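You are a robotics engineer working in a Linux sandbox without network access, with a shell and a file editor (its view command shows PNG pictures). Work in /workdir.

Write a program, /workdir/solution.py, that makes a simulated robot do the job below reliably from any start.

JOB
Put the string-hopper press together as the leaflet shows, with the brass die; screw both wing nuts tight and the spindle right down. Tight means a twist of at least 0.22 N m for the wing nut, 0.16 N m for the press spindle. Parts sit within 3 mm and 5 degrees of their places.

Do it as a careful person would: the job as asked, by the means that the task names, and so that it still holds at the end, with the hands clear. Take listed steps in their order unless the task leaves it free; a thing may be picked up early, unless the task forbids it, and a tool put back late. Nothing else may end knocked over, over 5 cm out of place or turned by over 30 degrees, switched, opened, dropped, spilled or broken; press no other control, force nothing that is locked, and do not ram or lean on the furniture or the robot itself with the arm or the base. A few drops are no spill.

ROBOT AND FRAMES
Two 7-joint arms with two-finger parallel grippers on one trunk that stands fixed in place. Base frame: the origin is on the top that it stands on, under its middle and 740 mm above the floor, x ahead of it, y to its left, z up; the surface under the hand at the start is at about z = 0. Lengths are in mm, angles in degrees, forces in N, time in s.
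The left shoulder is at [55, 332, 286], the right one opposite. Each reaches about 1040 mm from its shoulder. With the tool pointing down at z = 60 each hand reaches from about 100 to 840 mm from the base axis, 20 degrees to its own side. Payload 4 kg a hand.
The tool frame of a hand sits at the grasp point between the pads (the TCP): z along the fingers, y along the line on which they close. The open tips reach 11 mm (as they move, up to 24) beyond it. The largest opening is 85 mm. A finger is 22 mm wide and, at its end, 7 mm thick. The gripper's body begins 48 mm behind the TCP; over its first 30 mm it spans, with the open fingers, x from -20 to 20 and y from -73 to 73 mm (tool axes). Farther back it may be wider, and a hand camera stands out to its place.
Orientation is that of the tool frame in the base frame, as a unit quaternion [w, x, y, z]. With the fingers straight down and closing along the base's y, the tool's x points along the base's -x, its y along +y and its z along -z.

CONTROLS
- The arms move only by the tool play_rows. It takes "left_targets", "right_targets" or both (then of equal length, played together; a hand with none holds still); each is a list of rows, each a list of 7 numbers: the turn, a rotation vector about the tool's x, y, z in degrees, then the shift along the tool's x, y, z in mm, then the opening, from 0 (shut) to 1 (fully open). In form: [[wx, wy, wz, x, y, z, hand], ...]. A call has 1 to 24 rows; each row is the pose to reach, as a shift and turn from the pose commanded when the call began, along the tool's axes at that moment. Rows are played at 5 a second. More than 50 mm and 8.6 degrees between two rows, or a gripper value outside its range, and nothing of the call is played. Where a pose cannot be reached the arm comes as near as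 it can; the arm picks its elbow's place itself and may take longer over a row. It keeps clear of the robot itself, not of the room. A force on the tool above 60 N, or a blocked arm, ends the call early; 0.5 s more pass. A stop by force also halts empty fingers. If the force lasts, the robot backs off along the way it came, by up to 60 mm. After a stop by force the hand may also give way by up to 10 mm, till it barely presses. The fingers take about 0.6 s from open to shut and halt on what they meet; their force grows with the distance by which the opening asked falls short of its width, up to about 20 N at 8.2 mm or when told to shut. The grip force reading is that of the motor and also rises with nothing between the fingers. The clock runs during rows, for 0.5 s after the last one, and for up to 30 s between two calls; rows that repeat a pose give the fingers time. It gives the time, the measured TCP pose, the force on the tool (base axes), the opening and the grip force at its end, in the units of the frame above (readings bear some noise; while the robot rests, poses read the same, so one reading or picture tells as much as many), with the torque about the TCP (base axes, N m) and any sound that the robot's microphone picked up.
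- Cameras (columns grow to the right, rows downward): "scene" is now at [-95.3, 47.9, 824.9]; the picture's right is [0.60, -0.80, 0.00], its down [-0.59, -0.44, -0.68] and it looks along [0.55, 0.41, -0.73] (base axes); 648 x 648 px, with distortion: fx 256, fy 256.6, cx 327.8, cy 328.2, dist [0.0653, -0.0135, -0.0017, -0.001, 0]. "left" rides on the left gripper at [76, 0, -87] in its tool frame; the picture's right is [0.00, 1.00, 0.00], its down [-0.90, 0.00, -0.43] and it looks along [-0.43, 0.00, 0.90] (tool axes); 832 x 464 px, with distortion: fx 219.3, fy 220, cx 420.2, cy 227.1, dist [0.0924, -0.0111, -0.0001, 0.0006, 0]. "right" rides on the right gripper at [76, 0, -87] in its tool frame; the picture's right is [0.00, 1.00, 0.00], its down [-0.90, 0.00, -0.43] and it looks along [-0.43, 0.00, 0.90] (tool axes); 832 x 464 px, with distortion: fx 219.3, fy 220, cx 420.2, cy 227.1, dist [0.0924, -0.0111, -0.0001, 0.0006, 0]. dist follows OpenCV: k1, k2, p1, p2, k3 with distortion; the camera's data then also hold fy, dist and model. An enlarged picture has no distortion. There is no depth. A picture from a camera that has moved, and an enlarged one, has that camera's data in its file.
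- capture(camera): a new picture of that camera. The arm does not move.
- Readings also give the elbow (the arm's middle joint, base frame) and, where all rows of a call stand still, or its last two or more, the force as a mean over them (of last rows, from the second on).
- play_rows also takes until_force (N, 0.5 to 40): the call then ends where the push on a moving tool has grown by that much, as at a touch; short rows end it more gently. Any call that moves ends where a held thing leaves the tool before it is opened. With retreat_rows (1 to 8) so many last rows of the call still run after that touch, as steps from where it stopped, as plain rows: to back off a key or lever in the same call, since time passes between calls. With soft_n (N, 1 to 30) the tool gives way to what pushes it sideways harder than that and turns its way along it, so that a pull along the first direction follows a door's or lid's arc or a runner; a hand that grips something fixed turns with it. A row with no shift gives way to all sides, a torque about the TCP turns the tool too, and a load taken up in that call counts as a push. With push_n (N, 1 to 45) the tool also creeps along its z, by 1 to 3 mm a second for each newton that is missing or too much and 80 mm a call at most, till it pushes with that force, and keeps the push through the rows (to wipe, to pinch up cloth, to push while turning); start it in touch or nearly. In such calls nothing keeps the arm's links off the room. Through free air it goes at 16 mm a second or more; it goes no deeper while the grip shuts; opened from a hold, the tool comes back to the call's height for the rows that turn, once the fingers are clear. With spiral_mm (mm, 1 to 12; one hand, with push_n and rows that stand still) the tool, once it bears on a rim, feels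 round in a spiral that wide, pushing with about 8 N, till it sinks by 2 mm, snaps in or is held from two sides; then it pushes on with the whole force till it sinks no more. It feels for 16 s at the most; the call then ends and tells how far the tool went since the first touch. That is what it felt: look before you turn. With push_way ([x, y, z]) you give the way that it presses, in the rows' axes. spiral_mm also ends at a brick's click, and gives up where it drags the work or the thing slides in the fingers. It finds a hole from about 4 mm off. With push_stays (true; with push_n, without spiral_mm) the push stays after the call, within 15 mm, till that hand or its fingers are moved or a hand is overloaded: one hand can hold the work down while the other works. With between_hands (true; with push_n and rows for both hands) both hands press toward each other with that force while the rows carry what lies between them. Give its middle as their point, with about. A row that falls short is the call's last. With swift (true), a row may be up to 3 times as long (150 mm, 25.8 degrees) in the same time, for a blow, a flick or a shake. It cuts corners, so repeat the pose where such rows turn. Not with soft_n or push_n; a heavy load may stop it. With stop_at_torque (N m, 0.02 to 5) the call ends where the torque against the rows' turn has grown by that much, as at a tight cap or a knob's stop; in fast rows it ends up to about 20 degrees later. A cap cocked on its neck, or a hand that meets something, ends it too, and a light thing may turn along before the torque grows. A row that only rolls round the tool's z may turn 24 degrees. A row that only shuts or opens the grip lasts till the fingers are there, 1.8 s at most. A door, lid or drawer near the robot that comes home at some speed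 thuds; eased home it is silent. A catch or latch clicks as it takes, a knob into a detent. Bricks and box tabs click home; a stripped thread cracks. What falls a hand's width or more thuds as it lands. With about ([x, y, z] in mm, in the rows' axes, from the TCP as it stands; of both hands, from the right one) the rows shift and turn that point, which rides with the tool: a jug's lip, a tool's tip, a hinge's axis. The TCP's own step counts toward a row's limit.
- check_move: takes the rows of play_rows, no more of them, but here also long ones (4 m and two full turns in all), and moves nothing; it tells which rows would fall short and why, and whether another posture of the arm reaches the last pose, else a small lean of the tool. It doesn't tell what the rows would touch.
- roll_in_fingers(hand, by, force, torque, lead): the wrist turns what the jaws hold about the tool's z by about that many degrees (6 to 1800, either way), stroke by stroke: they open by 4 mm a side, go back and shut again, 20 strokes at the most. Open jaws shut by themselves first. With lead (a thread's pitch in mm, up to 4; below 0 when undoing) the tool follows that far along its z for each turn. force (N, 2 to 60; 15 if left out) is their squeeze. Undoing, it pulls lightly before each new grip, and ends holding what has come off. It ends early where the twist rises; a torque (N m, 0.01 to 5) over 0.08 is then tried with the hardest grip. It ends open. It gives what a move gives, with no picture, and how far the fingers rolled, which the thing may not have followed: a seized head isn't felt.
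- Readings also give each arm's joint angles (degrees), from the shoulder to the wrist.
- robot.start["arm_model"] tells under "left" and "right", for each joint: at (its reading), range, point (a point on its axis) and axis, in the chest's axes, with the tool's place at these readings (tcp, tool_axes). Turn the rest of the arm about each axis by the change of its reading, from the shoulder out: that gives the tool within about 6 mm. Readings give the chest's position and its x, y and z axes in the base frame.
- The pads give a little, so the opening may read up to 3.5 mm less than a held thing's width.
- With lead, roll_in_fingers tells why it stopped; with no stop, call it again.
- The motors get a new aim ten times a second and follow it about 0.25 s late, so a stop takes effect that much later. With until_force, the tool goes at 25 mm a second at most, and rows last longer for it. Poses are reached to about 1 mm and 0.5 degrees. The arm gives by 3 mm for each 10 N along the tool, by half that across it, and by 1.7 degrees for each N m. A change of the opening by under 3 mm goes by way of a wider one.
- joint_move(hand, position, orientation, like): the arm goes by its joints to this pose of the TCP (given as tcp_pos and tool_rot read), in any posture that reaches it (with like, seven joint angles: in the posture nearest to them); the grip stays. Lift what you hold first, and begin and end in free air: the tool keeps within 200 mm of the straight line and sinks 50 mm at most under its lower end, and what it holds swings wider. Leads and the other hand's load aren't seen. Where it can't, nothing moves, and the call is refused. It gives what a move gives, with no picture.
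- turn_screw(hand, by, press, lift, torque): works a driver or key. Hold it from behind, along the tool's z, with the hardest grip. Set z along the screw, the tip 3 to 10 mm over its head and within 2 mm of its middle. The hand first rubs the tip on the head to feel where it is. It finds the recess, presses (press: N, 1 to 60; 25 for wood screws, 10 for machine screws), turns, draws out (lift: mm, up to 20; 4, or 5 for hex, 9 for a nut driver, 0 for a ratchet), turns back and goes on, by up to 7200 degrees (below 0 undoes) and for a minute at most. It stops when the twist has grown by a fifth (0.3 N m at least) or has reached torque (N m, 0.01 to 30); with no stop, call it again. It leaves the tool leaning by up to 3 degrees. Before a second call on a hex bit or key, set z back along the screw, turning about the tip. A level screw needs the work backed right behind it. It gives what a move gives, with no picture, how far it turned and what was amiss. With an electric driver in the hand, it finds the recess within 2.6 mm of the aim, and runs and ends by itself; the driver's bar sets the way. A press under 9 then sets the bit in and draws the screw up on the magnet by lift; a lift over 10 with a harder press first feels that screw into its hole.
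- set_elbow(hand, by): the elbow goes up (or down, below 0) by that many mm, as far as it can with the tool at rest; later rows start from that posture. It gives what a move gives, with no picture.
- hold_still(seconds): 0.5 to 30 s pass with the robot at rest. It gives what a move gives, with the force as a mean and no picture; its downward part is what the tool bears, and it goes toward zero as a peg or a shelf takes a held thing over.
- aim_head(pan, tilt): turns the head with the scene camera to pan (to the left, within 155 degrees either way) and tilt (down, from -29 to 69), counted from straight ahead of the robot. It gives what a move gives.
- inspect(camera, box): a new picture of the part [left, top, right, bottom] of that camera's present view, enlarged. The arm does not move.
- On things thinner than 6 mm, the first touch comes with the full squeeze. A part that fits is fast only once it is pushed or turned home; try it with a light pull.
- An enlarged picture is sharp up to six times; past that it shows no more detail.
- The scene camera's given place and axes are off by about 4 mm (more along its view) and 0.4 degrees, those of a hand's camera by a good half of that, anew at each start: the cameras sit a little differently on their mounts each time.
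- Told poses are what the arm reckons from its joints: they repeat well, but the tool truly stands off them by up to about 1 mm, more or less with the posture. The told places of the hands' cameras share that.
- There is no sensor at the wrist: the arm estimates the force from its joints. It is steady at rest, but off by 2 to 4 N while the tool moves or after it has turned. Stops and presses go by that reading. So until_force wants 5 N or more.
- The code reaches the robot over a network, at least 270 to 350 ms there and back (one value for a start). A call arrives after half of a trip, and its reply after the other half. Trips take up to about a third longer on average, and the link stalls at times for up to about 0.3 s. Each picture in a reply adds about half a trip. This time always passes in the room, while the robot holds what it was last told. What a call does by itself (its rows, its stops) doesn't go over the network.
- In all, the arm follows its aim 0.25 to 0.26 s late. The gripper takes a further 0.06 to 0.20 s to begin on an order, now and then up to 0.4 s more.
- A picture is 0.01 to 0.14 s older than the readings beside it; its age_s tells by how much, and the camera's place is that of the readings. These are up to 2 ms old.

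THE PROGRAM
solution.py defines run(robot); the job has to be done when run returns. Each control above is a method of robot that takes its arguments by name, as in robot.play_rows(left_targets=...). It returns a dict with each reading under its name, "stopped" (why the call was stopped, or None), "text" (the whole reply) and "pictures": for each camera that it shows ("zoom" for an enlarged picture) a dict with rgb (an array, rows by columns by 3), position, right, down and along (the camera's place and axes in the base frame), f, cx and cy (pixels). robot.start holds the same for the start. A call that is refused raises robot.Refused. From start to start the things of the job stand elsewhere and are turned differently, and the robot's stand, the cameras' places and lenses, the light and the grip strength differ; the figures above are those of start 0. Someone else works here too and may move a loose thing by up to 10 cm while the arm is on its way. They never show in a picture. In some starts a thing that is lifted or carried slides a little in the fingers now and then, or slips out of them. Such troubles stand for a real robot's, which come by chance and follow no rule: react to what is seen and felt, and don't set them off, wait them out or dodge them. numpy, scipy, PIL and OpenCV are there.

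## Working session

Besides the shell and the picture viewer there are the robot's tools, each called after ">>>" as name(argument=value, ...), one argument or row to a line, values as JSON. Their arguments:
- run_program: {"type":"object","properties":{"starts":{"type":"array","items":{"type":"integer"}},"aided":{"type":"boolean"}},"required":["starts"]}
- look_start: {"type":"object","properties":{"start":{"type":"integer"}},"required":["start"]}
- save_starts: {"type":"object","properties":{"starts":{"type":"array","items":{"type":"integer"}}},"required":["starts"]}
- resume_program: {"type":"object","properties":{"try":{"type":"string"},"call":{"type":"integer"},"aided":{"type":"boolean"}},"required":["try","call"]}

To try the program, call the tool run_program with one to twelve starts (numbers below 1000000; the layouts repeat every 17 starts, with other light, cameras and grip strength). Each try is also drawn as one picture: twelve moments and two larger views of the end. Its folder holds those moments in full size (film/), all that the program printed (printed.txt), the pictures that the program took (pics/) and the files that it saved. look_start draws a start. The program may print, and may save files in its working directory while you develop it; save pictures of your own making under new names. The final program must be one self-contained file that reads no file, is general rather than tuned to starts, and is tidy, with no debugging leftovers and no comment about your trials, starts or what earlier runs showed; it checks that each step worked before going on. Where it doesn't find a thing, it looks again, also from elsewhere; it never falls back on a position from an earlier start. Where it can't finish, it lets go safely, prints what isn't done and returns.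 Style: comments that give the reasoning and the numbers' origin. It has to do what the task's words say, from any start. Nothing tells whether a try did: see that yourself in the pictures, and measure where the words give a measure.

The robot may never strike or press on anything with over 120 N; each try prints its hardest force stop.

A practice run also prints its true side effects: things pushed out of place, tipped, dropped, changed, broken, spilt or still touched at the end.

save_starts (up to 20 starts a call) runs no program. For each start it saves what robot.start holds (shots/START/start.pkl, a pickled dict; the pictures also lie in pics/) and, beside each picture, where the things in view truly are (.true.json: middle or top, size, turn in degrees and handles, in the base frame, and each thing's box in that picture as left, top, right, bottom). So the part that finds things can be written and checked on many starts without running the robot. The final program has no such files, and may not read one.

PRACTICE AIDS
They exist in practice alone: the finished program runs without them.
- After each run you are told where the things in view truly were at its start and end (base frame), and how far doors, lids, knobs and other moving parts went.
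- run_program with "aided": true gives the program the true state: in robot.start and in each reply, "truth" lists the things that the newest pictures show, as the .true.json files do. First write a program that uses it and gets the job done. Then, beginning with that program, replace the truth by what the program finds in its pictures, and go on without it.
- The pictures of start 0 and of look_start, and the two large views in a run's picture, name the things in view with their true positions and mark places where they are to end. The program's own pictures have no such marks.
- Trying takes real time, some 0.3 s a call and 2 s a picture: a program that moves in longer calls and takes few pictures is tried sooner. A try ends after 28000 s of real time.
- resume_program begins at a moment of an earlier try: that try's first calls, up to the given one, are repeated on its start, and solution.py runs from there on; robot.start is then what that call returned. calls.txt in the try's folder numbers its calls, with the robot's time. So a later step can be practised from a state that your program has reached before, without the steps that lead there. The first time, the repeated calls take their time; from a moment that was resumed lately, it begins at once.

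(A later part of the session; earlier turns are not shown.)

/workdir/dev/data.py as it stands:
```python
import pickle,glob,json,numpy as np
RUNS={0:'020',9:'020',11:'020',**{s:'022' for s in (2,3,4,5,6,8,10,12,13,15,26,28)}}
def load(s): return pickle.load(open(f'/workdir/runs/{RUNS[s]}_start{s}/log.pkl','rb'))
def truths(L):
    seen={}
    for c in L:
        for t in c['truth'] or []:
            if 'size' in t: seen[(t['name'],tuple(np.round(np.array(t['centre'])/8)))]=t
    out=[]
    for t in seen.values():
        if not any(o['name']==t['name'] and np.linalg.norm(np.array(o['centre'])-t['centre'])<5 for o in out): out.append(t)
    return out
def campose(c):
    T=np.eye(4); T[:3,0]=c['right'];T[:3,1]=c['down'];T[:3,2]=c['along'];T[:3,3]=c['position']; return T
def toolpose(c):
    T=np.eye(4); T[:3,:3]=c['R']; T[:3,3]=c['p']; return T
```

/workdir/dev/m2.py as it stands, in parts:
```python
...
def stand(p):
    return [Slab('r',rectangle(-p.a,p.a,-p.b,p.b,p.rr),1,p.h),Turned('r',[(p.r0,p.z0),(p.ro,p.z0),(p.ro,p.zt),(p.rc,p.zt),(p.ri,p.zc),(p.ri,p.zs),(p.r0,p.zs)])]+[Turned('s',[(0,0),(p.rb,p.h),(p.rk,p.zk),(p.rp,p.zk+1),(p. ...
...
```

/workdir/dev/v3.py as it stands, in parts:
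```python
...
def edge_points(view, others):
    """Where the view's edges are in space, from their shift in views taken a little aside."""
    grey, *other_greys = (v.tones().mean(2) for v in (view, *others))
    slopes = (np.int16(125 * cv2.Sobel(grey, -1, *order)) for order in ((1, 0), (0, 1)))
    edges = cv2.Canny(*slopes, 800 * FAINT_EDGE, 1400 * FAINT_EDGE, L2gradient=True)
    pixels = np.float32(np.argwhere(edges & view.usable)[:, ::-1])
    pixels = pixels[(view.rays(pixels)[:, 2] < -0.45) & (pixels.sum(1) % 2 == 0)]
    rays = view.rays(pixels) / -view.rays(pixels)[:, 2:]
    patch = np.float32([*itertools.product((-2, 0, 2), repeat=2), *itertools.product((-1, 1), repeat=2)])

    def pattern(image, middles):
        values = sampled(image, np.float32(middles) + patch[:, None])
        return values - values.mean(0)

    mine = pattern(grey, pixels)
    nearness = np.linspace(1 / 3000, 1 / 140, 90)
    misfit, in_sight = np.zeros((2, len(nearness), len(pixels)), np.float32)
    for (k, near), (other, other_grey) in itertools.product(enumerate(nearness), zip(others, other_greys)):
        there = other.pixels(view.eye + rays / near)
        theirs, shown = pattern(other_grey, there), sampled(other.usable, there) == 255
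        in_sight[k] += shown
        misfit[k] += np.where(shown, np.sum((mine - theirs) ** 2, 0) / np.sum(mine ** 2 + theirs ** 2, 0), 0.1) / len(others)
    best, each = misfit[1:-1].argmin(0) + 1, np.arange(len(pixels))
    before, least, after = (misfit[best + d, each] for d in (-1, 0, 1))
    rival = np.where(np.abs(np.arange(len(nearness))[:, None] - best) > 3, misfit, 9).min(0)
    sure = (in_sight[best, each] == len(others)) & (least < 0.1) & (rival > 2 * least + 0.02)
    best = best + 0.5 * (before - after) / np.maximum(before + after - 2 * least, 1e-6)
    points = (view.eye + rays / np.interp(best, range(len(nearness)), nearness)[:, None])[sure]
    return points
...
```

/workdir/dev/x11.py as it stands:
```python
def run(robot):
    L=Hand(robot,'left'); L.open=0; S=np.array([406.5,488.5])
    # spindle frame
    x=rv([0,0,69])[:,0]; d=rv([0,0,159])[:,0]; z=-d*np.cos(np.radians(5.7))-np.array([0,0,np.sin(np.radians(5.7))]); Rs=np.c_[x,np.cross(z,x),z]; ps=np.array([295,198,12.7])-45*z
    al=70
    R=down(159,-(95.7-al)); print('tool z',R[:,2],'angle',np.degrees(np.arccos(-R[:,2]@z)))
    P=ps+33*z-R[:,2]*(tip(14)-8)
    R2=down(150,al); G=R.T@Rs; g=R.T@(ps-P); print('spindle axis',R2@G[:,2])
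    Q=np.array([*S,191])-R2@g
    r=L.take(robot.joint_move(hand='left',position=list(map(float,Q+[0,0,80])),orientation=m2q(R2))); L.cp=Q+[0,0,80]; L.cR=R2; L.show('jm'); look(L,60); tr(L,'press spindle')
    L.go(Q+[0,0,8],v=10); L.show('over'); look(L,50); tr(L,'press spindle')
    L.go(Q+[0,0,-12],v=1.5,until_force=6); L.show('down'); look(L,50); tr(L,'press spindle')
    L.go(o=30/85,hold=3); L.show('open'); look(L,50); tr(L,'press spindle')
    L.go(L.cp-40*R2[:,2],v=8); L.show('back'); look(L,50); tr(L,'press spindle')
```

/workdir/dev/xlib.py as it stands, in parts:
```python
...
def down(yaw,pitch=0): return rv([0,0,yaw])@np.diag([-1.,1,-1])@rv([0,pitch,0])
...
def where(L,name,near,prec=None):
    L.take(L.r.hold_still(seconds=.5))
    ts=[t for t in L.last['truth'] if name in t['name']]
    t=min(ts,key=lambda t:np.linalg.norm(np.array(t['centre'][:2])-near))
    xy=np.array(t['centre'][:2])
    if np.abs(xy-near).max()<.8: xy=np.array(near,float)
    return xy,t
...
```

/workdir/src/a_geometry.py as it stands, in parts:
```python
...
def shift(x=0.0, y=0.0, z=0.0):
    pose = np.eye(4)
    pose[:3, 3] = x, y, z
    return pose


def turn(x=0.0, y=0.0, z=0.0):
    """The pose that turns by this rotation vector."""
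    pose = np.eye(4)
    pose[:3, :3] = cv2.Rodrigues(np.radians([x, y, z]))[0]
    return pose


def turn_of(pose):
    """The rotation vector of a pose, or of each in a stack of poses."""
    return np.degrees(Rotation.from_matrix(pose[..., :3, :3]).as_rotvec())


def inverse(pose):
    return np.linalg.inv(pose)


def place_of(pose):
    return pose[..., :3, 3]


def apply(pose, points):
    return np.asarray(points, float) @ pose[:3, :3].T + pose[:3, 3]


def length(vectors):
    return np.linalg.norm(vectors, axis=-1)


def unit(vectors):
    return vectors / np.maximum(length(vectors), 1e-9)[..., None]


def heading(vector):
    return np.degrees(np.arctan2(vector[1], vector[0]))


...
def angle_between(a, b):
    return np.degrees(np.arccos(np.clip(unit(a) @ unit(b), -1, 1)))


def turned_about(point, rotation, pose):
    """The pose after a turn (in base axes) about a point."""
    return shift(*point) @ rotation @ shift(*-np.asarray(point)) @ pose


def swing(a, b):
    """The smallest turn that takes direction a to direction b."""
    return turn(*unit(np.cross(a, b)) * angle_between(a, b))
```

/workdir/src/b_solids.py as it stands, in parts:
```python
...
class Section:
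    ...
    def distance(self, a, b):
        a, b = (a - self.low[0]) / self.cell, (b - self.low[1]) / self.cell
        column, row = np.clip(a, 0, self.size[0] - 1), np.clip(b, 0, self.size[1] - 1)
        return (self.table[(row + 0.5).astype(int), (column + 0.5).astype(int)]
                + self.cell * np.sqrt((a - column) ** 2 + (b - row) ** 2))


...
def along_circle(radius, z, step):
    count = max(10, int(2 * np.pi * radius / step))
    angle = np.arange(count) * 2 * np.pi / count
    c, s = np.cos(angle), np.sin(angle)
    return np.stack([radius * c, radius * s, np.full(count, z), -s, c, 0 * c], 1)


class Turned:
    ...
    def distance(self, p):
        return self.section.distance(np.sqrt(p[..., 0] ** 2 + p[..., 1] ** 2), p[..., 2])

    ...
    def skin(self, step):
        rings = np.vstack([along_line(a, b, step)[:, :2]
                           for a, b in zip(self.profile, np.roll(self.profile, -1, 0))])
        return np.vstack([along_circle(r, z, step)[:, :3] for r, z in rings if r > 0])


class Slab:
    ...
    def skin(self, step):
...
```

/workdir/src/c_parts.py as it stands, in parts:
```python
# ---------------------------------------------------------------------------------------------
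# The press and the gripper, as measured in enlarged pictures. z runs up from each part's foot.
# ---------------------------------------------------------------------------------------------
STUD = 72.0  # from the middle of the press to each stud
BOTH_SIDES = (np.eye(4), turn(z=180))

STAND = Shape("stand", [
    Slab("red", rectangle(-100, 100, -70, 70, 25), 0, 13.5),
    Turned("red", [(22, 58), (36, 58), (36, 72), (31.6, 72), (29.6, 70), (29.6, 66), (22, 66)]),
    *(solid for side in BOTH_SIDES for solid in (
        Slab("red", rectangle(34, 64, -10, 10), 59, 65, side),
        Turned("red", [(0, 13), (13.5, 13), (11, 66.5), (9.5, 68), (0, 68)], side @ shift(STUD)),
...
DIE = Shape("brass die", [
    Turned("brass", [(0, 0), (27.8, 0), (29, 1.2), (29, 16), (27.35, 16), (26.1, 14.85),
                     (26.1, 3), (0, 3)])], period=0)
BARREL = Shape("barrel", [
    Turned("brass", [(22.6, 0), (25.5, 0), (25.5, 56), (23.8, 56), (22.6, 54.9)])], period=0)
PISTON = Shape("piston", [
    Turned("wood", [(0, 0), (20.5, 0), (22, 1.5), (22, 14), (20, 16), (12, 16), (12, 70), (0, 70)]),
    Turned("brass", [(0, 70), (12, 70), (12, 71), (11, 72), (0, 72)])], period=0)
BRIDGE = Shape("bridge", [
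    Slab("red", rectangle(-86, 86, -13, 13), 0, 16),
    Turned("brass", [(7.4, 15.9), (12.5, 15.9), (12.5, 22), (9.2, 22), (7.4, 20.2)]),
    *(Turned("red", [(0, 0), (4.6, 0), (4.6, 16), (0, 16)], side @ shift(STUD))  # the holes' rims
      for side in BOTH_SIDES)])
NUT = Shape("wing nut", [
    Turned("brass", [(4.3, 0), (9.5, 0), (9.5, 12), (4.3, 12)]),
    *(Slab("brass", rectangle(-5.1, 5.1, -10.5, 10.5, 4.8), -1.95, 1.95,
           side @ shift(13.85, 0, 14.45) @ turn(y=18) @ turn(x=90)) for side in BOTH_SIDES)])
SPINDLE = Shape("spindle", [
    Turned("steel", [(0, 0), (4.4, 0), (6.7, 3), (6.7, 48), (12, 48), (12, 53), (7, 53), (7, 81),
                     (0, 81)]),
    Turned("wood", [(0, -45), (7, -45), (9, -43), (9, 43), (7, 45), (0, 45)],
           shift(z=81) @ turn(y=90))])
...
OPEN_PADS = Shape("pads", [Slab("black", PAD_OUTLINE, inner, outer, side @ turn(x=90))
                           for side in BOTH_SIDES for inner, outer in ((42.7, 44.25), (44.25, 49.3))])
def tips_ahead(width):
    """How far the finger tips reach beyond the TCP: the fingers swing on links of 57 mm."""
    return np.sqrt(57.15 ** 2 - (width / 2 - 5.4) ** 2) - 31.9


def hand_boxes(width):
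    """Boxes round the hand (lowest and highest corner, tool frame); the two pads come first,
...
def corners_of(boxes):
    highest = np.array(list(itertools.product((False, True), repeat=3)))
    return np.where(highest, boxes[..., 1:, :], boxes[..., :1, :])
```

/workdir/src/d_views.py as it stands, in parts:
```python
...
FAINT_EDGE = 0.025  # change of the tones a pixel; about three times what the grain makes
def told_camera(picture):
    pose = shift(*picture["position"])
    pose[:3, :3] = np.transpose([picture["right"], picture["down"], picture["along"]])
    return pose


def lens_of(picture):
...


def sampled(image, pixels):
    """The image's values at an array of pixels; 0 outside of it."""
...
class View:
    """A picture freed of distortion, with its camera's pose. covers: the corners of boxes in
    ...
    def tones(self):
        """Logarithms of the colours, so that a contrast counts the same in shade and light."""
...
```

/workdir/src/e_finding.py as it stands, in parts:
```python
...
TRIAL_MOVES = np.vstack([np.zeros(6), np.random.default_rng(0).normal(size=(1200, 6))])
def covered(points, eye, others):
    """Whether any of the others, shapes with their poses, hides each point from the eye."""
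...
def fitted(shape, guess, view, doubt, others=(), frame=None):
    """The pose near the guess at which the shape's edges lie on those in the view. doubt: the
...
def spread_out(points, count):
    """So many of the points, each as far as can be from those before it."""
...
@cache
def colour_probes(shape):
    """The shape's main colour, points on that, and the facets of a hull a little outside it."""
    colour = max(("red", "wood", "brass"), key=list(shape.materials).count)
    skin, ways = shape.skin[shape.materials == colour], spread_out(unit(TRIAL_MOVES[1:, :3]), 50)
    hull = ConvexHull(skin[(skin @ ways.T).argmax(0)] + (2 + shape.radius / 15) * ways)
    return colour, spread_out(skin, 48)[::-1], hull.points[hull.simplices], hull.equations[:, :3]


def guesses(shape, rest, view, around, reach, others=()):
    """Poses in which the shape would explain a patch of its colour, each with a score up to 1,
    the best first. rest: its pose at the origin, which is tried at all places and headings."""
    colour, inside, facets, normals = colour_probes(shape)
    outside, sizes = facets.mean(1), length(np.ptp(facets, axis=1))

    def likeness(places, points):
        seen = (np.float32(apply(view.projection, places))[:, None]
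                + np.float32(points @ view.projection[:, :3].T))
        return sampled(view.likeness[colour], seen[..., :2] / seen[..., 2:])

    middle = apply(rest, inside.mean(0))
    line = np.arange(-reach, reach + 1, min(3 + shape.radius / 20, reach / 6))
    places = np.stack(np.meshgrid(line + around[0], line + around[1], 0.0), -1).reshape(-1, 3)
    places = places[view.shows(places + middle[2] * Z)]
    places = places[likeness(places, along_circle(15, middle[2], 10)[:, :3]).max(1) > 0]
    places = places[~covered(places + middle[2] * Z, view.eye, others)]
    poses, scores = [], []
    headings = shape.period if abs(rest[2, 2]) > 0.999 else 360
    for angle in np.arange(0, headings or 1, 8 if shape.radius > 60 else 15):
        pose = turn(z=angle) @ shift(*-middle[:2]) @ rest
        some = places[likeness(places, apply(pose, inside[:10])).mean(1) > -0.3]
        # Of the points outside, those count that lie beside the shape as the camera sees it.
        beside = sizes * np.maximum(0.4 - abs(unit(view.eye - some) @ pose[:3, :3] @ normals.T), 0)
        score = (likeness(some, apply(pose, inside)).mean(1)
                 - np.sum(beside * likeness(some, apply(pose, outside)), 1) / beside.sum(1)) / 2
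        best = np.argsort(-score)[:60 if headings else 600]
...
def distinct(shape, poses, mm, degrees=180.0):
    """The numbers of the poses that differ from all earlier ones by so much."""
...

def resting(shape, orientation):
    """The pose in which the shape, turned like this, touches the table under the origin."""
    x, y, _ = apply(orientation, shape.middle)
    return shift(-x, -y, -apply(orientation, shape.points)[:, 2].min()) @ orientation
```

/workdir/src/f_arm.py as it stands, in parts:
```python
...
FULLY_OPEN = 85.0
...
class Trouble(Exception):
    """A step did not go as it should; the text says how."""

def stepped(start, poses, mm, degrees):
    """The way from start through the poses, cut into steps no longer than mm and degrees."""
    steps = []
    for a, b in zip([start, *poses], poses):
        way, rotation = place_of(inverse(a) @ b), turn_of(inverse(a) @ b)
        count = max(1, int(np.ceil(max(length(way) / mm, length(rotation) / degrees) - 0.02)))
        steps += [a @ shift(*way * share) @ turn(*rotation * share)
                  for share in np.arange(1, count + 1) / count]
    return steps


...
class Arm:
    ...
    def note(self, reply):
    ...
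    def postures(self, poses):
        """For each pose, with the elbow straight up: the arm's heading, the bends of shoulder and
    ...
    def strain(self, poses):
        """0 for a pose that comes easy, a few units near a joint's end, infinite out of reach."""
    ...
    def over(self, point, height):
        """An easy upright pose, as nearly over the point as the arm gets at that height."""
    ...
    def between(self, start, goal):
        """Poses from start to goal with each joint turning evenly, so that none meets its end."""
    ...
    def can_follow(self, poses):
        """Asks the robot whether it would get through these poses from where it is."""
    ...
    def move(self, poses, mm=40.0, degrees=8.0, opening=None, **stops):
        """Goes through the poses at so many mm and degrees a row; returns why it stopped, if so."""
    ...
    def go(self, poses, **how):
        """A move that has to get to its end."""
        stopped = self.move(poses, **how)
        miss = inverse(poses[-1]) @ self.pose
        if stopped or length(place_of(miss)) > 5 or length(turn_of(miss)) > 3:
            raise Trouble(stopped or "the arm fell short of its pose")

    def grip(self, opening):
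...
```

```bash
cd /workdir && python3 - <<'E'
s=open('src/e_finding.py').read()
s=s[:s.index("def resting")]+'''def sightings(shape, rest, view, point, others):
    """Fits of the shape, resting like this, to what the view shows in the direction of the point."""
    height = apply(rest, coloured_middle(shape))[2]
    around = view.eye + (point - view.eye) * (height - view.eye[2]) / (point[2] - view.eye[2])
    poses, scores = guesses(shape, rest, view, around, 15 + shape.radius / 6)
    aside = 2 + shape.radius / 30
    doubt = [aside, aside, 0.7, 0.3, 0.3, 5] if abs(rest[2, 2]) > 0.999 else [aside, aside, 2, 6, 6, 6]
    return [fitted(shape, poses[i], view, doubt, others)
            for i in itertools.islice(distinct(shape, poses[scores > 0.15], 15, 20), 3)]


'''
s=s.replace('''def guesses(''','''def coloured_middle(shape):
    return colour_probes(shape)[1].mean(0)


def guesses(''').replace("middle = apply(rest, inside.mean(0))","middle = apply(rest, coloured_middle(shape))")
s=s.replace('''    places = places[~covered(places + middle[2] * Z, view.eye, others)]
''','''    places = places[~covered(places + middle[2] * Z, view.eye,
                             [other for other in others if colour_probes(other[0])[0] == colour])]
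''')
open('src/e_finding.py','w').write(s)
s=open('src/a_geometry.py').read()
s=s[:s.index("def swing")]+'''def within(a, b, mm, degrees):
    miss = inverse(a) @ b
    return length(place_of(miss)) <= mm and length(turn_of(miss)) <= degrees


'''
open('src/a_geometry.py','w').write(s)
s=open('src/f_arm.py').read()
s=s.replace('''        miss = inverse(poses[-1]) @ self.pose
        if stopped or length(place_of(miss)) > 5 or length(turn_of(miss)) > 3:
''','''        if stopped or not within(poses[-1], self.pose, 5, 3):
''')
s=s.rstrip()+'''

    def settle(self):
        self.note(self.robot.hold_still(seconds=0.5))

    def go_exactly(self, pose):
        """The joints stick by up to a millimetre; a move by what is missing takes most of it up."""
        for _ in range(3):
            self.go([pose, pose, pose], mm=15)
            if length((place_of(pose) - place_of(self.pose))[:2]) < 0.35:
                break


'''
open('src/f_arm.py','w').write(s)
E
cat > src/g_camera.py <<'E'
class HandCamera:
    """The camera on an arm. Its told place on the gripper is some mm off, so it is measured
    first against the pads, which have to be fully open for that."""

    def __init__(self, arm):
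        self.arm, self.robot = arm, arm.robot
        picture = self.robot.start["pictures"][arm.side]
        self.lens, self.distortion = lens_of(picture), np.array(picture.get("dist", [0.0] * 5), float)
        self.size = np.array(picture["rgb"].shape[1::-1])
        self.told_mount = self.mount = inverse(arm.pose) @ told_camera(picture)

    def measure_mount(self):
        """Returns whether the pads could be made out."""
        view = View(self.enlarged(apply(self.arm.pose, OPEN_PADS.points)), self.mount)
        pads = fitted(OPEN_PADS, np.eye(4), view, [3, 3, 4, 0.2, 0.2, 0.2])
        if pads.match > 0.6:
            self.mount = inverse(pads.pose) @ self.mount
        return pads.match > 0.6

    def enlarged(self, points):
        seen = apply(inverse(self.arm.pose @ self.mount), points)
        slopes = np.clip(seen / np.maximum(seen[:, 2:], 1), [-1.8, -1.1, 1], [1.8, 1.1, 1])
        pixels = cv2.projectPoints(slopes, np.zeros(3), np.zeros(3), self.lens, self.distortion)[0]
        low = np.clip(pixels.min((0, 1)) - 8, 0, self.size - 40)
        high = np.clip(pixels.max((0, 1)) + 8, low + 40, self.size)
        box = [int(edge) for edge in (*low, *high)]
        return self.robot.inspect(camera=self.arm.side, box=box)["pictures"]["zoom"]

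    def view_of(self, picture):
        # The picture tells its axes more finely than the arm's reading does.
        tool = told_camera(picture) @ inverse(self.told_mount)
        tool[:3, 3] = place_of(self.arm.pose)
        return View(picture, tool @ self.mount, apply(tool, corners_of(hand_boxes(self.arm.width)[:9])))

    def wide(self):
        return self.view_of(self.robot.capture(camera=self.arm.side)["pictures"][self.arm.side])

    def zoom(self, point, radius):
        return self.view_of(self.enlarged(point + radius * ALL_WAYS))


E
cat > src/h_things.py <<'E'
# ---------------------------------------------------------------------------------------------
# The things of the job: how each can lie, how it can be held and where it goes.
# ---------------------------------------------------------------------------------------------

Grasp = namedtuple("Grasp", "pose width")  # the tool's pose in the frame of the part
FINGER_PLAY = 14.0  # how much wider than a part the fingers are as they come and go


def crossings(points, boxes, direction, margins=0.0):
    """Where the line through each point enters and leaves each box grown by the margin."""
    direction = np.where(np.abs(direction) < 1e-6, 1e-6, direction)
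    middle = (boxes.mean(1) - points[:, None]) / direction
    half = (np.ptp(boxes, axis=1) / 2 + np.reshape(margins, (-1, 1, 1))) / np.abs(direction)
    return (middle - half).max(2), (middle + half).min(2)


def grasps_from(shape, frame, width):
    """Grasps that close along the frame's y and reach down its z as far as its origin, with the
    tool leaning by any angle at which the hand stays off the shape; the straight one first."""
    for lean in sorted(range(-90, 91, 15), key=abs):
        # The frame's z crosses the pads 7 mm behind their tips, toward their lower corner.
        pose = (turn(y=lean) @ turn(x=180)
                @ shift(-np.clip(lean / 6, -5, 5), 0, 7 - tips_ahead(width)))
        pose = frame @ shift(z=-apply(pose, corners_of(hand_boxes(width)[0]))[:, 2].min()) @ pose
        points = apply(inverse(pose), shape.points)
        enter, leave = crossings(points, hand_boxes(width + 1), -Z)
        if not np.any((enter < leave) & (leave > 0) & (enter < 20)):
            yield Grasp(pose, width)


def resting(shape, orientation):
    """The pose in which the shape, turned like this, touches the table under the origin."""
    x, y, _ = apply(orientation, shape.middle)
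    return shift(-x, -y, -apply(orientation, shape.points)[:, 2].min()) @ orientation


class Thing:
    """rests: the ways it can lie, the usual one first, then the one by which it is set upright.
    pinches: frames and widths for grasps_from. seat: its place in the stand's frame. Counted up
    from there, entry is the height at which it meets the press, led_to that down to which the
    hand leads it, and loose that at which it stays until it is screwed on by its pitch.
    least_match: from which match of its edges on a sighting is believed."""

    def __init__(self, shape, rests, pinches=(), seat=np.eye(4), entry=0.0, led_to=0.0, loose=0.0,
                 pitch=0.0, least_match=0.55):
        self.shape, self.name, self.least_match = shape, shape.name, least_match
        self.rests = [resting(shape, orientation) for orientation in rests]
        self.grasps = [grasp for pinch in pinches for grasp in grasps_from(shape, *pinch)]
        self.symmetries = np.array([turn(z=angle) for angle in range(0, 360, shape.period or 15)])
        self.seat, self.entry, self.led_to, self.loose, self.pitch = seat, entry, led_to, loose, pitch
        self.pose = None  # where it is taken to be
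        self.found = False  # whether a picture has confirmed that
        self.mounted = False


def things_in_order():
    """The stand, then the parts in the order of the leaflet."""
    upright, sideways, upside_down = np.eye(4), turn(y=90), turn(y=180)
    # The first pinch of each part ends just above what the part goes into. Steel on the grey
    # table shows fainter edges than the other materials.
    return [
        Thing(STAND, [upright], least_match=0.42),
        Thing(DIE, [upright, sideways, upside_down],
              [(shift(z=7), 58), (shift(z=14) @ upside_down, 58)], shift(z=66), entry=6),
        Thing(BARREL, [upright, sideways, upside_down],
              [(shift(z=22), 51), (shift(z=34) @ upside_down, 51)], shift(z=69), entry=13),
        Thing(PISTON, [upright, turn(y=100), upside_down],
              [(shift(z=58), 24), (shift(z=24), 24), (shift(z=15) @ upside_down, 44)],
              shift(z=69), entry=56),
        Thing(BRIDGE, [upright, sideways, turn(x=90), upside_down],
              [(shift(z=2), 26), (shift(z=14) @ upside_down, 26),
               *((shift(40, 0, 8) @ turn(x=side) @ shift(z=-8), 16) for side in (90, -90))],
              shift(z=169), entry=25),
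        *(Thing(NUT, [upright, *(turn(x=90) @ turn(z=roll) for roll in (22, 0, -22)), turn(x=121)],
                [(shift(z=1.5), 19), (shift(z=12) @ turn(z=90), 41.5)],
                side @ shift(STUD, 0, 185), entry=9, led_to=7.5, loose=7.5, pitch=1.25)
          for side in BOTH_SIDES),
        Thing(SPINDLE, [turn(x=lean) for lean in (95.6, 75, 60, 45, 30, 0)],
              [(shift(z=75), 18), (shift(z=14) @ turn(z=90), 13.4)],
              shift(z=143), entry=48, led_to=36, loose=11, pitch=1.75, least_match=0.42)]


E
cat > src/i_room.py <<'E'
# ---------------------------------------------------------------------------------------------
# The room: what is in the way.
# ---------------------------------------------------------------------------------------------


def edge_points(view, others):
    """Where the view's edges are in space, from their shift in views taken a little aside."""
    grey, *other_greys = (each.tones().mean(2) for each in (view, *others))
    slopes = (np.int16(125 * cv2.Sobel(grey, -1, *order)) for order in ((1, 0), (0, 1)))
    edges = cv2.Canny(*slopes, 800 * FAINT_EDGE, 1400 * FAINT_EDGE, L2gradient=True)
    pixels = np.float32(np.argwhere(edges & view.usable)[:, ::-1])
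    pixels = pixels[view.rays(pixels)[:, 2] < -0.45]
    rays = view.rays(pixels) / -view.rays(pixels)[:, 2:]
    patch = np.float32([*itertools.product((-2, 0, 2), repeat=2), *itertools.product((-1, 1), repeat=2)])

    def pattern(image, middles):
        values = sampled(image, np.float32(middles) + patch[:, None])
        return values - values.mean(0)

    mine = pattern(grey, pixels)
    nearness = np.linspace(1 / 3000, 1 / 140, 100)  # under a pixel from one depth to the next
    misfit, in_sight = np.zeros((2, len(nearness), len(pixels)), np.float32)
    for other, other_grey in zip(others, other_greys):
        for k, near in enumerate(nearness):
            there = other.pixels(view.eye + rays / near)
            theirs, shown = pattern(other_grey, there), sampled(other.usable, there) == 255
            difference = np.sum((mine - theirs) ** 2, 0) / np.sum(mine ** 2 + theirs ** 2, 0)
            misfit[k] += np.where(shown, difference, 0.1) / len(others)
            in_sight[k] += shown
    best, each = misfit[1:-1].argmin(0) + 1, np.arange(len(pixels))
    before, least, after = (misfit[best + step, each] for step in (-1, 0, 1))
    rival = np.where(np.abs(np.arange(len(nearness))[:, None] - best) > 3, misfit, 9).min(0)
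    sure = (in_sight[best, each] == len(others)) & (least < 0.1) & (rival > 2 * least + 0.02)
    best = best + 0.5 * (before - after) / np.maximum(before + after - 2 * least, 1e-6)
    return (view.eye + rays / np.interp(best, range(len(nearness)), nearness)[:, None])[sure]


def lift_needed(pose, boxes, obstacles, margin=0.0):
    """By how much boxes at this pose would have to rise to be clear above the table and the
    obstacles: rows of x, y, z and a margin of their own."""
    corners = np.vstack(apply(pose, corners_of(boxes)))
    low, high = corners.min(0), corners.max(0) + [0, 0, np.inf]
    beyond = np.maximum(low - obstacles[:, :3], obstacles[:, :3] - high).max(1)
    near = obstacles[beyond < obstacles[:, 3] + margin]
    enter, leave = crossings(apply(inverse(pose), near[:, :3]), boxes, pose[2, :3], near[:, 3] + margin)
    return np.max(-enter[enter < leave], initial=max(0.0, margin - 1.5 - low[2]))


def hand_room(width):
    """The hand's boxes, the roomier the less exactly their places are known."""
    margins = np.repeat([0.0, 2.5, 6.0], [2, 6, 5])
    return hand_boxes(width) + margins[:, None, None] * [[-1], [1]]


class Room:
    """The things of the job by their shapes, all else by points on it."""

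    def __init__(self, things, shoulders):
        self.things, self.shoulders = things, np.array(shoulders)
        self.clutter = np.zeros((0, 3))
        self.on_table = list(self.shoulders[:, :2])  # places at which there surely is table
        # The arms stand on columns, which no hand gets over.
        self.columns = np.vstack([np.pad(along_circle(52, 200, 8)[:, :3] + shoulder, ((0, 0), (0, 1)))
                                  for shoulder in shoulders])

    def add_clutter(self, points):
        points = points[points[:, 2] > 12]  # lower ones may be print or shadows on the table
        points = points[length(points[:, None, :2] - self.shoulders[:, :2]).min(1) > 75]
        points = points[KDTree(points).query(points, 6)[0][:, -1] < 10]  # false matches come alone
        points = points[np.argsort(-points[:, 2])]
        self.clutter = points[np.unique(points[:, :2] // 5, axis=0, return_index=True)[1]]
        for thing in self.things:
            if thing.found:
                self.place(thing, thing.pose)

    def place(self, thing, pose):
        thing.pose, thing.found = pose, True
        self.clutter = self.clutter[thing.shape.distance(apply(inverse(pose), self.clutter)) > 14]
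        self.on_table.append(apply(pose, thing.shape.middle)[:2])
        for part in self.things:
            if part.mounted:
                part.pose = self.things[0].pose @ part.seat

    def others(self, thing):
        return [(other.shape, other.pose) for other in self.things if other.found and other is not thing]

    def obstacles(self, but):
        # High points are on sheets that show few of them, and are given a wider berth.
        rows = [np.c_[self.clutter, 3 + self.clutter[:, 2] / 15]]
        for thing in self.things:
            if thing.pose is not None and thing is not but:
                margin = 0.3 if thing.mounted or thing.shape is STAND else 2.0
                rows.append(np.pad(apply(thing.pose, thing.shape.points), ((0, 0), (0, 1)),
                                   constant_values=margin))
        return np.vstack(rows)

    def free_spots(self, thing, shoulder):
        """A few places on the table that are roomy and handy for that shoulder's arm."""
        line = np.arange(-360, 361, 20)
        spots = np.stack(np.meshgrid(line, line), -1).reshape(-1, 2) + self.things[0].pose[:2, 3]
        borders = ConvexHull(self.on_table).equations
        inside = -(spots @ borders[:, :2].T + borders[:, 2]).max(1)
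        taken = KDTree(np.vstack([self.obstacles(thing), self.columns])[:, :2])
        free = np.minimum(taken.query(spots)[0], inside + 40) - thing.shape.radius
        worth = (np.minimum(free, 60) - np.abs(length(spots - shoulder[:2]) - 380) / 5
                 - length(spots - thing.pose[:2, 3]) / 20)
        poses = np.reshape([shift(*spots[i]) for i in np.argsort(-worth) if free[i] > 5], (-1, 4, 4))
        return poses[list(itertools.islice(distinct(thing.shape, poses, 70), 4))]


E
cat > src/j_plan.py <<'E'
# ---------------------------------------------------------------------------------------------
# Planning: which grasp, which heading, which way through the air.
# ---------------------------------------------------------------------------------------------

HOVER, NEAR = 100.0, 45.0  # how far back from a grasp the hand stops to look
HEADINGS = np.array([turn(z=angle) for angle in range(0, 360, 15)])


class Planner:
    def __init__(self, arm, room):
        self.arm, self.room = arm, room

    def stroke_start(self, part, height):
        """A screw's pose from which half a turn keeps the wrist in the middle of its range."""
        axis = place_of(self.room.things[0].pose @ part.seat)
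        return shift(*axis + height * Z) @ turn(z=heading(axis - self.arm.shoulder) + 90)

    def on_press(self, part):
        """The poses at which the hand may leave the part on the press."""
        if part.shape is NUT:
            return self.stroke_start(part, part.led_to)[None]
        return (self.room.things[0].pose @ part.seat @ shift(z=part.led_to)
                @ (HEADINGS if part.pitch else part.symmetries))

    def on_table(self, part, rest):
        return np.reshape([spot @ HEADINGS @ rest @ side for side in BOTH_SIDES
                           for spot in self.room.free_spots(part, self.arm.shoulder)], (-1, 4, 4))

    def transfer(self, part, grasps, *starts, to_press=True):
        """A grasp and the tool's poses that take the part, from one of the starts if it is not
        yet held, onto the press; failing that, to where it lies better. Also tells which."""
        # A nut is given its first turn before it is let go, so the tool has to be on its axis.
        straight = [g for g in grasps if part.shape is not NUT or within(g.pose, part.grasps[0].pose, 5, 10)]
        if plan := to_press and self.cheapest(part, straight, *starts, self.on_press(part)):
            return *plan, True
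        for rest in part.rests[:2]:
            if plan := self.cheapest(part, grasps, *starts, self.on_table(part, rest)):
                return *plan, False
        raise Trouble("the hand finds no way to move it")

    def cheapest(self, part, grasps, *stations):
        """The grasp that does best at one of the part's poses of each station, and the tool's
        poses there. The costly tests are made only on what is in the lead."""
        if not grasps or not all(map(len, stations)):
            return None
        obstacles = np.vstack([self.room.obstacles(part), self.room.columns])

        def blocked(pose, width):
            boxes, pose = hand_room(width + FINGER_PLAY), shift(z=1.5) @ pose
            return lift_needed(pose, hand_room(width), obstacles) or any(
                lift_needed(pose @ shift(z=-back), boxes, obstacles) for back in (0, 15, 30, 50, 75, HOVER))

        def tight(pose, width):
            return lift_needed(shift(z=12) @ pose, hand_room(width + FINGER_PLAY), obstacles, 7)

        def refused(pose, _):
            above = shift(z=max(0, 200 - pose[2, 3])) @ pose
            return not self.arm.can_follow([*self.arm.between(self.arm.pose, above), pose])

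        tests = ((blocked, np.inf), (tight, 1.5), (refused, np.inf))
        tools = [poses @ np.array([grasp.pose for grasp in grasps])[:, None] for poses in stations]
        costs = [self.effort(poses) + np.linspace(0, 0.5, len(grasps))[:, None] for poses in tools]
        passed = [np.zeros(cost.shape, int) for cost in costs]
        while np.isfinite(totals := sum(cost.min(1) for cost in costs)).any():
            g = totals.argmin()
            leads = [(g, cost[g].argmin()) for cost in costs]
            count, k = min((done[lead], k) for k, (done, lead) in enumerate(zip(passed, leads)))
            if count == len(tests):
                return grasps[g], [poses[lead] for poses, lead in zip(tools, leads)]
            test, penalty = tests[count]
            costs[k][leads[k]] += penalty if test(tools[k][leads[k]], grasps[g].width) else 0
            passed[k][leads[k]] += 1
        return None

    def effort(self, poses):
        lean = np.degrees(np.arccos(np.clip(-poses[..., 2, 2], -1, 1)))
        one_finger_lower = np.abs(poses[..., 2, 1])
        return (np.maximum(self.arm.strain(poses), self.arm.strain(poses @ shift(z=-HOVER)))
                + np.where(lean < 95, lean / 40 + (lean / 60) ** 2, np.inf) + 4 * one_finger_lower
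                + np.abs(self.arm.postures(poses)[..., 5]) / 300)

    def way(self, goal, bodies, but, floor):
        """Poses that lead up, across and down to the goal, no higher than need be. bodies: boxes
        that ride with the tool, each with its pose in the tool frame. floor: their least height."""
        poses, obstacles = self.arm.between(self.arm.pose, goal), self.room.obstacles(but)
        out = poses[:, :2, 3] - self.arm.shoulder[:2]
        # This far from its column, the hand may turn freely even with the bridge in it.
        poses[:, :2, 3] += unit(out) * np.maximum(180 - length(out), 0)[:, None]
        poses[:, 2, 3] = min(self.arm.pose[2, 3], goal[2, 3])
        lifts = np.array([max(max(lift_needed(pose @ frame, boxes, obstacles, 18),
                                  floor - apply(pose @ frame, corners_of(boxes))[..., 2].min())
                              for frame, boxes in bodies) for pose in poses])
        rising, falling = np.maximum.accumulate(lifts), np.maximum.accumulate(lifts[::-1])[::-1]
        # Each height is reached a step early and kept a step longer, so that no corner is cut.
        poses[:, 2, 3] += np.minimum([*rising[1:], rising[-1]], [falling[0], *falling[:-1]])
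        return [*poses, goal]


E
cat > src/k_job.py <<'E'
# ---------------------------------------------------------------------------------------------
# The job.
# ---------------------------------------------------------------------------------------------

SAFE_HEIGHT = 360.0  # of the TCP: as high as the hands start, and well above the leaflets
TOUCH = 6.0  # N; the force reading is off by up to 4
TIGHT = 0.36  # N m: the 0.22 that the job asks, and the noise of the torque reading on top


def stand_in_scene(robot):
    """Roughly where the head's camera sees the stand."""
    picture = robot.start["pictures"]["scene"]
    for pan in (45, -45, 0, 90, -90, None):
        poses, scores = guesses(STAND, np.eye(4), View(picture, told_camera(picture)), (0, 0), 1000)
        if len(scores) and scores[0] > 0.44:  # its pictures on the leaflet get up to 0.4
            return poses[0]
        if pan is not None:
            robot.aim_head(pan=pan, tilt=50)
            picture = robot.capture(camera="scene")["pictures"]["scene"]
    raise Trouble("the stand is nowhere to be seen")


class Job:
    def __init__(self, robot, things):
        self.robot, self.things, self.stand = robot, things, things[0]
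        self.stand.pose = stand_in_scene(robot)
        self.arm, self.idle_arm = sorted(
            (Arm(robot, side) for side in ("left", "right")),
            key=lambda arm: length(arm.shoulder - place_of(self.stand.pose)))
        self.camera = HandCamera(self.arm)
        self.room = Room(things, [self.arm.shoulder, self.idle_arm.shoulder])
        self.planner = Planner(self.arm, self.room)
        self.held = self.grasp = None

    # Looking.

    def viewpoints(self, thing, radius, height, first=45):
        middle = place_of(thing.pose)
        angles = heading(middle - self.arm.shoulder) + first + np.arange(0, 360, 90)
        return [self.arm.over(middle + apply(turn(z=angle), radius * X), height) for angle in angles]

    def survey(self):
        """Gets the other arm out of the way and looks at the table from all round the stand."""
        def cross_over(arm, goal):
            arm.go(arm.between(shift(z=goal[2, 3] - arm.pose[2, 3]) @ arm.pose, goal), opening=FULLY_OPEN)
            arm.settle()

        cross_over(self.idle_arm, self.idle_arm.over(self.idle_arm.shoulder + 300 * X, 420))
        measured, points = False, []
        for pose in self.viewpoints(self.stand, 230, SAFE_HEIGHT):
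            views = []
            for aside in (shift(y=50), shift(-50), shift()):
                cross_over(self.arm, pose @ aside)
                measured = measured or (not views and self.camera.measure_mount())
                views.append(self.camera.wide())
            points.append(edge_points(views[2], views[:2]))
            for thing in self.things:
                if not thing.found:
                    self.scan(thing, views[2])
        self.room.add_clutter(np.vstack(points))

    def recognise(self, thing, point, expected=()):
        """Whether an enlarged picture shows the thing near the point, in one of the expected
        poses or at rest; if so, its pose is noted."""
        shape, others = thing.shape, self.room.others(thing)
        view = self.camera.zoom(point, length(shape.points - coloured_middle(shape)).max() + 15)
        fits = [fitted(shape, pose, view, [1.5, 1.5, 1.5, 2, 2, 5], others) for pose in expected]
        # What was expected and what is usual need a little less proof than the rest.
        fits = [fit._replace(proof=1.1 * fit.proof) for fit in fits]
        near_plate = thing is not self.stand and length((point - place_of(self.stand.pose))[:2]) < 130
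        for level in (0, PLATE_TOP) if near_plate else (0,):
            for rest in thing.rests:
                fits += [fit._replace(proof=1.15 * fit.proof) if rest is thing.rests[0] else fit
                         for fit in sightings(shape, shift(z=level) @ rest, view, point, others)]
        fits = [fit for fit in fits if fit.seen > (0.2 if expected else 0.6) and not any(
            other is shape and within(pose, fit.pose, 15, 180) for other, pose in others)]
        for _ in range(3 if fits else 0):
            best = max(fits, key=lambda fit: fit.proof)
            if best.match > thing.least_match - (0.08 if expected else 0):
                self.room.place(thing, best.pose)
                return True
            fits.append(fitted(shape, best.pose, view, [3, 3, 4, 10, 10, 8], others))  # it may lean
        return False

    def scan(self, thing, view):
        """Whether one of the likeliest patches of colour in the view turns out to be the thing."""
        shape, middle, others = thing.shape, place_of(self.stand.pose), self.room.others(thing)
        rests = thing.rests[:1 if thing.pose is None else 2]
        poses, scores = map(np.concatenate, zip(
            *(guesses(shape, rest, view, middle, 500, others) for rest in rests)))
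        poses = poses[np.argsort(-scores)[:np.sum(scores > 0.3)]]
        return any(self.recognise(thing, apply(poses[i], coloured_middle(shape))) for i in
                   itertools.islice(distinct(shape, poses, shape.radius), 3 if thing.pose is None else 5))

    def look_at(self, thing):
        """Whether the thing is about where it is taken to be."""
        self.arm.settle()
        headings = HEADINGS[:12] if thing.pitch and self.height_on_press(thing) < thing.entry else [np.eye(4)]
        thing.found = self.recognise(thing, apply(thing.pose, coloured_middle(thing.shape)),
                                     list(thing.pose @ headings))
        return thing.found

    def search(self, thing):
        """Looks for a thing from here, from round its last place, then from round the stand."""
        near = [] if thing.pose is None else [None, *self.viewpoints(thing, 130, 260, 180)]
        for pose in (*near, *self.viewpoints(self.stand, 280, 300, 0),
                     *self.viewpoints(self.stand, 200, SAFE_HEIGHT)):
            if pose is not None:
                self.fly(pose)
                self.arm.grip(FULLY_OPEN)
            if (near and self.look_at(thing)) or self.scan(thing, self.camera.wide()):
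                return
        raise Lost(f"the {thing.name} is nowhere to be seen")

    def measure_stand(self, view, point, others=()):
        """Puts the stand's pose right, most exactly at this point of it."""
        frame = shift(*apply(self.stand.pose, point))
        fit = fitted(STAND, self.stand.pose, view, [1.5, 1.5, 0.7, 0.2, 0.2, 0.8],
                     [*self.room.others(self.stand), *others], frame)
        if fit.match < 0.3:
            self.stand.found = False
            raise Trouble("the stand is not where it was")
        self.room.place(self.stand, shift(*apply(fit.pose, point)) @ turn(z=heading(fit.pose[:, 0]))
                        @ shift(*-point))

    def measure_grasp(self, view):
        """Finds how the held part sits between the fingers, where it may have slid and swung."""
        pads = self.arm.pose @ shift(z=tips_ahead(self.grasp.width) - 7)
        fit = max((fitted(self.held.shape, self.arm.pose @ inverse(self.grasp.pose), view, doubt, frame=pads)
                   for doubt in ([1, 0.3, 1, 0.7, 2, 0.7], [3, 0.5, 3, 2, 10, 2])), key=lambda fit: fit.proof)
        if fit.match < self.held.least_match - 0.1:
            raise Trouble("it has shifted in the fingers")
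        self.grasp = self.grasp._replace(pose=inverse(fit.pose) @ self.arm.pose)

    def height_on_press(self, part):
        """How far above its seat the part stands; infinite if it is beside it or askew."""
        pose = inverse(self.stand.pose @ part.seat) @ part.pose
        in_line = length(pose[:2, 3]) < 3 and angle_between(pose[:3, 2], Z) < 5 and pose[2, 3] > -4
        return pose[2, 3] if in_line else np.inf

    # Handling.

    def fly(self, goal):
        """Takes the hand through the air; what it holds is carried low, in case it slips."""
        bodies = [(np.eye(4), hand_room(self.arm.width))]
        if self.held:
            points = self.held.shape.points
            bodies.append((inverse(self.grasp.pose), np.array([[points.min(0), points.max(0)]])))
        for floor in (35 if self.held else 100, 160, 280):
            way = self.planner.way(goal, bodies, self.held, floor)
            if self.arm.can_follow(way):
                return self.arm.go(way, mm=30 if self.held else 40)
        raise Trouble("the arm finds no way there")

    def pick(self, part):
        grasp, (pose, _), _ = self.planner.transfer(part, part.grasps, part.pose @ part.symmetries)
        self.fly(pose @ shift(z=-HOVER))
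        for back, how in ((NEAR, {"mm": 20}), (0, {"mm": 5, "until_force": 2 * TOUCH})):
            same = self.look_at(part) and [new for new in part.pose @ part.symmetries @ grasp.pose
                                           if within(new, pose, 8, 7.6)]
            if not same:
                raise Trouble("it is not where it was")
            pose = same[0]
            self.arm.go([pose @ shift(z=-back - NEAR), pose @ shift(z=-back)],
                        opening=grasp.width + FINGER_PLAY, **how)
        self.arm.grip(0)
        self.held, self.grasp = part, grasp._replace(pose=inverse(part.pose) @ self.arm.pose)
        part.found = False
        if not self.still_holding():
            self.let_go()
            raise Trouble("the fingers did not close on it")

    def still_holding(self):
        return abs(self.arm.width - self.grasp.width) < 3

    def let_go(self):
        self.held.pose, self.held = self.arm.pose @ inverse(self.grasp.pose), None
        self.arm.grip(self.grasp.width + FINGER_PLAY)
        self.arm.go([self.arm.pose @ shift(z=-NEAR)], mm=15)

    def lower(self, pose):
        """Goes down toward the pose until the held part touches."""
        stopped = self.arm.move([pose], mm=2.5, until_force=TOUCH)
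        if not self.still_holding():
            raise Trouble(stopped or "it slipped out")

    def put(self, part, to_press=True):
        """Takes the held part to the press, or to the table if this grasp doesn't get it there."""
        _, (pose,), on_press = self.planner.transfer(part, [self.grasp], to_press=to_press)
        if on_press:
            self.insert(part, inverse(self.stand.pose) @ pose @ inverse(self.grasp.pose))
        else:
            self.fly(shift(z=15) @ pose)
            self.lower(shift(z=-4) @ pose)
        self.let_go()

    def insert(self, part, goal):
        """Leads the held part to the goal, a pose in the stand's frame."""
        def tool_at(height):
            return self.stand.pose @ shift(z=height - part.led_to) @ goal @ self.grasp.pose

        # One picture shows both the part and its place, so that errors of the camera cancel.
        self.fly(tool_at(part.entry + 25))
        self.arm.settle()
        mouth = apply(part.seat, part.entry * Z)
        view = self.camera.zoom(apply(self.stand.pose, mouth + part.shape.middle + 12 * Z),
                                part.shape.radius + 20)
        self.measure_grasp(view)
        self.measure_stand(view, mouth, [(part.shape, self.arm.pose @ inverse(self.grasp.pose))])
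        self.arm.go_exactly(tool_at(part.entry + 4))
        self.lower(tool_at(part.led_to if part.led_to > part.loose else part.led_to - 4))
        if self.arm.pose[2, 3] > tool_at(part.led_to + 3)[2, 3]:
            raise Trouble("it met something on its way in")
        if part.shape is NUT:
            self.start_thread(part)

    # Screwing.

    def stroke(self, part, angle):
        """Turns what the fingers hold clockwise and follows its thread down. Returns how far,
        and whether it was stopped."""
        start, axis = self.arm.pose, place_of(self.stand.pose @ part.seat)
        poses = [turned_about(axis, shift(z=-part.pitch * a / 360) @ turn(z=-a), start)
                 for a in np.linspace(0, angle, 2 + int(angle / 8))[1:]]
        # A lower limit would be reached by the drift of the torque reading alone.
        stopped = self.arm.move(poses, stop_at_torque=0.3)
        return (heading(start[:, 0]) - heading(self.arm.pose[:, 0]) + 90) % 360 - 90, stopped

    def start_thread(self, nut):
        """Gives the held nut half a turn and tries with a light pull whether it has caught."""
        self.stroke(nut, 180)
        if not self.arm.move([shift(z=6) @ self.arm.pose], mm=1, until_force=TOUCH):
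            raise Trouble("its thread did not catch")

    def screw_down(self, part):
        """Turns a part that stands on its thread, half a turn to each new grip, until it is tight."""
        grasp, opening, clear = part.grasps[0], 54.0, shift(z=24)  # free of wings and of the handle

        def tool_at(height, angle):
            return self.planner.stroke_start(part, height) @ turn(z=-angle) @ grasp.pose

        def measured_height():
            self.arm.settle()
            self.measure_stand(self.camera.zoom(place_of(part.pose), 95), place_of(part.seat))
            if not self.look_at(part) or self.height_on_press(part) > part.loose + 3:
                raise Trouble("it does not stand on its thread")
            return self.height_on_press(part)

        at = 180
        self.fly(shift(z=NEAR) @ tool_at(part.loose, at))
        self.arm.grip(opening)
        height = measured_height()
        angle = heading(tool_at(0, 0)[:, 0]) - heading(part.pose[:, 0])
        for _ in range(int(2 * part.loose / part.pitch) + 8):
            angle = (angle + 12) % 180 - 12  # the part is the same after half a turn
            self.arm.go([*(clear @ tool_at(height, a) for a in np.linspace(at, angle, 3)),
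                         tool_at(height, angle)], mm=15, degrees=12)
            self.arm.grip(0)
            if self.arm.width < grasp.width - 3:
                raise Trouble("the fingers did not close on it")
            turned, stopped = self.stroke(part, max(180 - angle, 30))
            at = angle = angle + turned
            height = max(0, height - part.pitch * turned / 360)
            if self.twist_on_opening(opening, stopped) > TIGHT:
                break
        else:
            raise Trouble("it does not get tight")
        self.arm.go([shift(z=NEAR) @ self.arm.pose], mm=15)
        part.pose = self.stand.pose @ part.seat
        if measured_height() > 2.5:
            raise Lost(f"the {part.name} is stuck before it is down")

    def twist_on_opening(self, opening, stopped):
        """Opens the fingers; by how much the torque falls then is free of the reading's drift."""
        if not stopped:
            self.arm.grip(opening)
            return 0.0
        self.arm.settle()
        held = self.arm.torque[2]
        self.arm.grip(opening)
        self.arm.settle()
        return held - self.arm.torque[2]

    # The whole.

    def mount(self, part):
        """Does, again and again, what is next for the part as things stand, until it is in place."""
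        misses = 0
        for _ in range(16):
            try:
                for thing in (self.stand, part):
                    if not thing.found and thing is not self.held:
                        self.search(thing)
                if not self.held and self.height_on_press(part) < part.loose + 2.5:
                    if part.pitch:
                        self.screw_down(part)
                    part.mounted = True
                    return
                if not self.held:
                    self.pick(part)
                    misses = 0
                self.put(part, to_press=misses < 3)
            except Trouble as trouble:
                print(f"{part.name}: {trouble}; trying again")
                misses += 1
                self.recover()
        raise Lost(f"the {part.name} would not go into its place")

    def recover(self):
        """Takes note of a part that has fallen, and gets the hand off whatever it has met."""
        self.arm.settle()
        if self.held and not self.still_holding():
            x, y, _ = place_of(self.arm.pose)
            self.held.pose, self.held = shift(x, y) @ self.held.rests[0], None
        if not self.held and self.arm.opening == 0:
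            self.arm.grip(self.arm.width + FINGER_PLAY)
        self.arm.move([shift(z=15) @ self.arm.pose if self.held else self.arm.pose @ shift(z=-30)], mm=10)

    def finish(self):
        """Leaves nothing in the hand, and the hand clear of everything."""
        if self.held:
            self.put(self.held, to_press=False)
        self.fly(self.arm.over(place_of(self.arm.pose), SAFE_HEIGHT))


def run(robot):
    things, job = things_in_order(), None
    try:
        job = Job(robot, things)
        job.survey()
        for part in things[1:]:
            job.mount(part)
    except (Trouble, Lost, robot.Refused) as reason:
        print(f"Stopped: {reason}")
    try:
        if job:
            job.finish()
    except (Trouble, robot.Refused) as reason:
        print(f"The hand could not be taken clear: {reason}")
    undone = [part.name for part in things[1:] if not part.mounted]
    print("Not done: " + ", ".join(undone) if undone else "The press is put together and tight.")
E
python3 - <<'E'
s=open('src/e_finding.py').read()
s=s.replace('''@cache
def colour_probes''','''ALL_WAYS = spread_out(unit(TRIAL_MOVES[1:, :3]), 50)


@cache
def colour_probes''').replace('''    skin, ways = shape.skin[shape.materials == colour], spread_out(unit(TRIAL_MOVES[1:, :3]), 50)
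    hull = ConvexHull(skin[(skin @ ways.T).argmax(0)] + (2 + shape.radius / 15) * ways)''','''    skin = shape.skin[shape.materials == colour]
    hull = ConvexHull(skin[(skin @ ALL_WAYS.T).argmax(0)] + (2 + shape.radius / 15) * ALL_WAYS)''')
open('src/e_finding.py','w').write(s)
s=open('src/c_parts.py').read()
s=s.replace("BOTH_SIDES = (","PLATE_TOP = 13.5\nBOTH_SIDES = (",1).replace("25), 0, 13.5)","25), 0, PLATE_TOP)")
open('src/c_parts.py','w').write(s)
s=open('src/f_arm.py').read()
s=s.replace('''def stepped''','''class Lost(Exception):
    """The job can't be finished; the text says why."""


def stepped''',1)
open('src/f_arm.py','w').write(s)
E
cat > dev/p1.py <<'E'
import os; os.environ['OPENBLAS_NUM_THREADS']='1'
import sys,time,glob; sys.path.insert(0,'/workdir/dev')
from data import *
t0=time.time()
for f in sorted(glob.glob('/workdir/src/*.py')): exec(compile(open(f).read(),f,'exec'))
np.set_printoptions(precision=1,suppress=True,linewidth=200)
TH=things_in_order(); print('setup',time.time()-t0)
for t in TH:
    print(t.name,len(t.shape.points),[(g.width,round(angle_between(-g.pose[:3,2],Z))) for g in t.grasps][::2])
E
python3 dev/p1.py
```

```text
setup 0.7949779033660889
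stand 2431 []
brass die 949 [(58, 0), (58, 15), (58, 30), (58, 165)]
barrel 880 []
piston 634 [(24, 0), (24, 15), (24, 30), (24, 45), (24, 90), (44, 180), (44, 165)]
bridge 621 [(26, 180), (26, 165)]
wing nut 428 [(41.5, 0), (41.5, 15), (41.5, 30), (41.5, 45), (41.5, 60), (41.5, 75), (41.5, 90)]
wing nut 428 [(41.5, 0), (41.5, 15), (41.5, 30), (41.5, 45), (41.5, 60), (41.5, 75), (41.5, 90)]
spindle 438 [(18, 0), (18, 15), (18, 30), (13.4, 90)]
```

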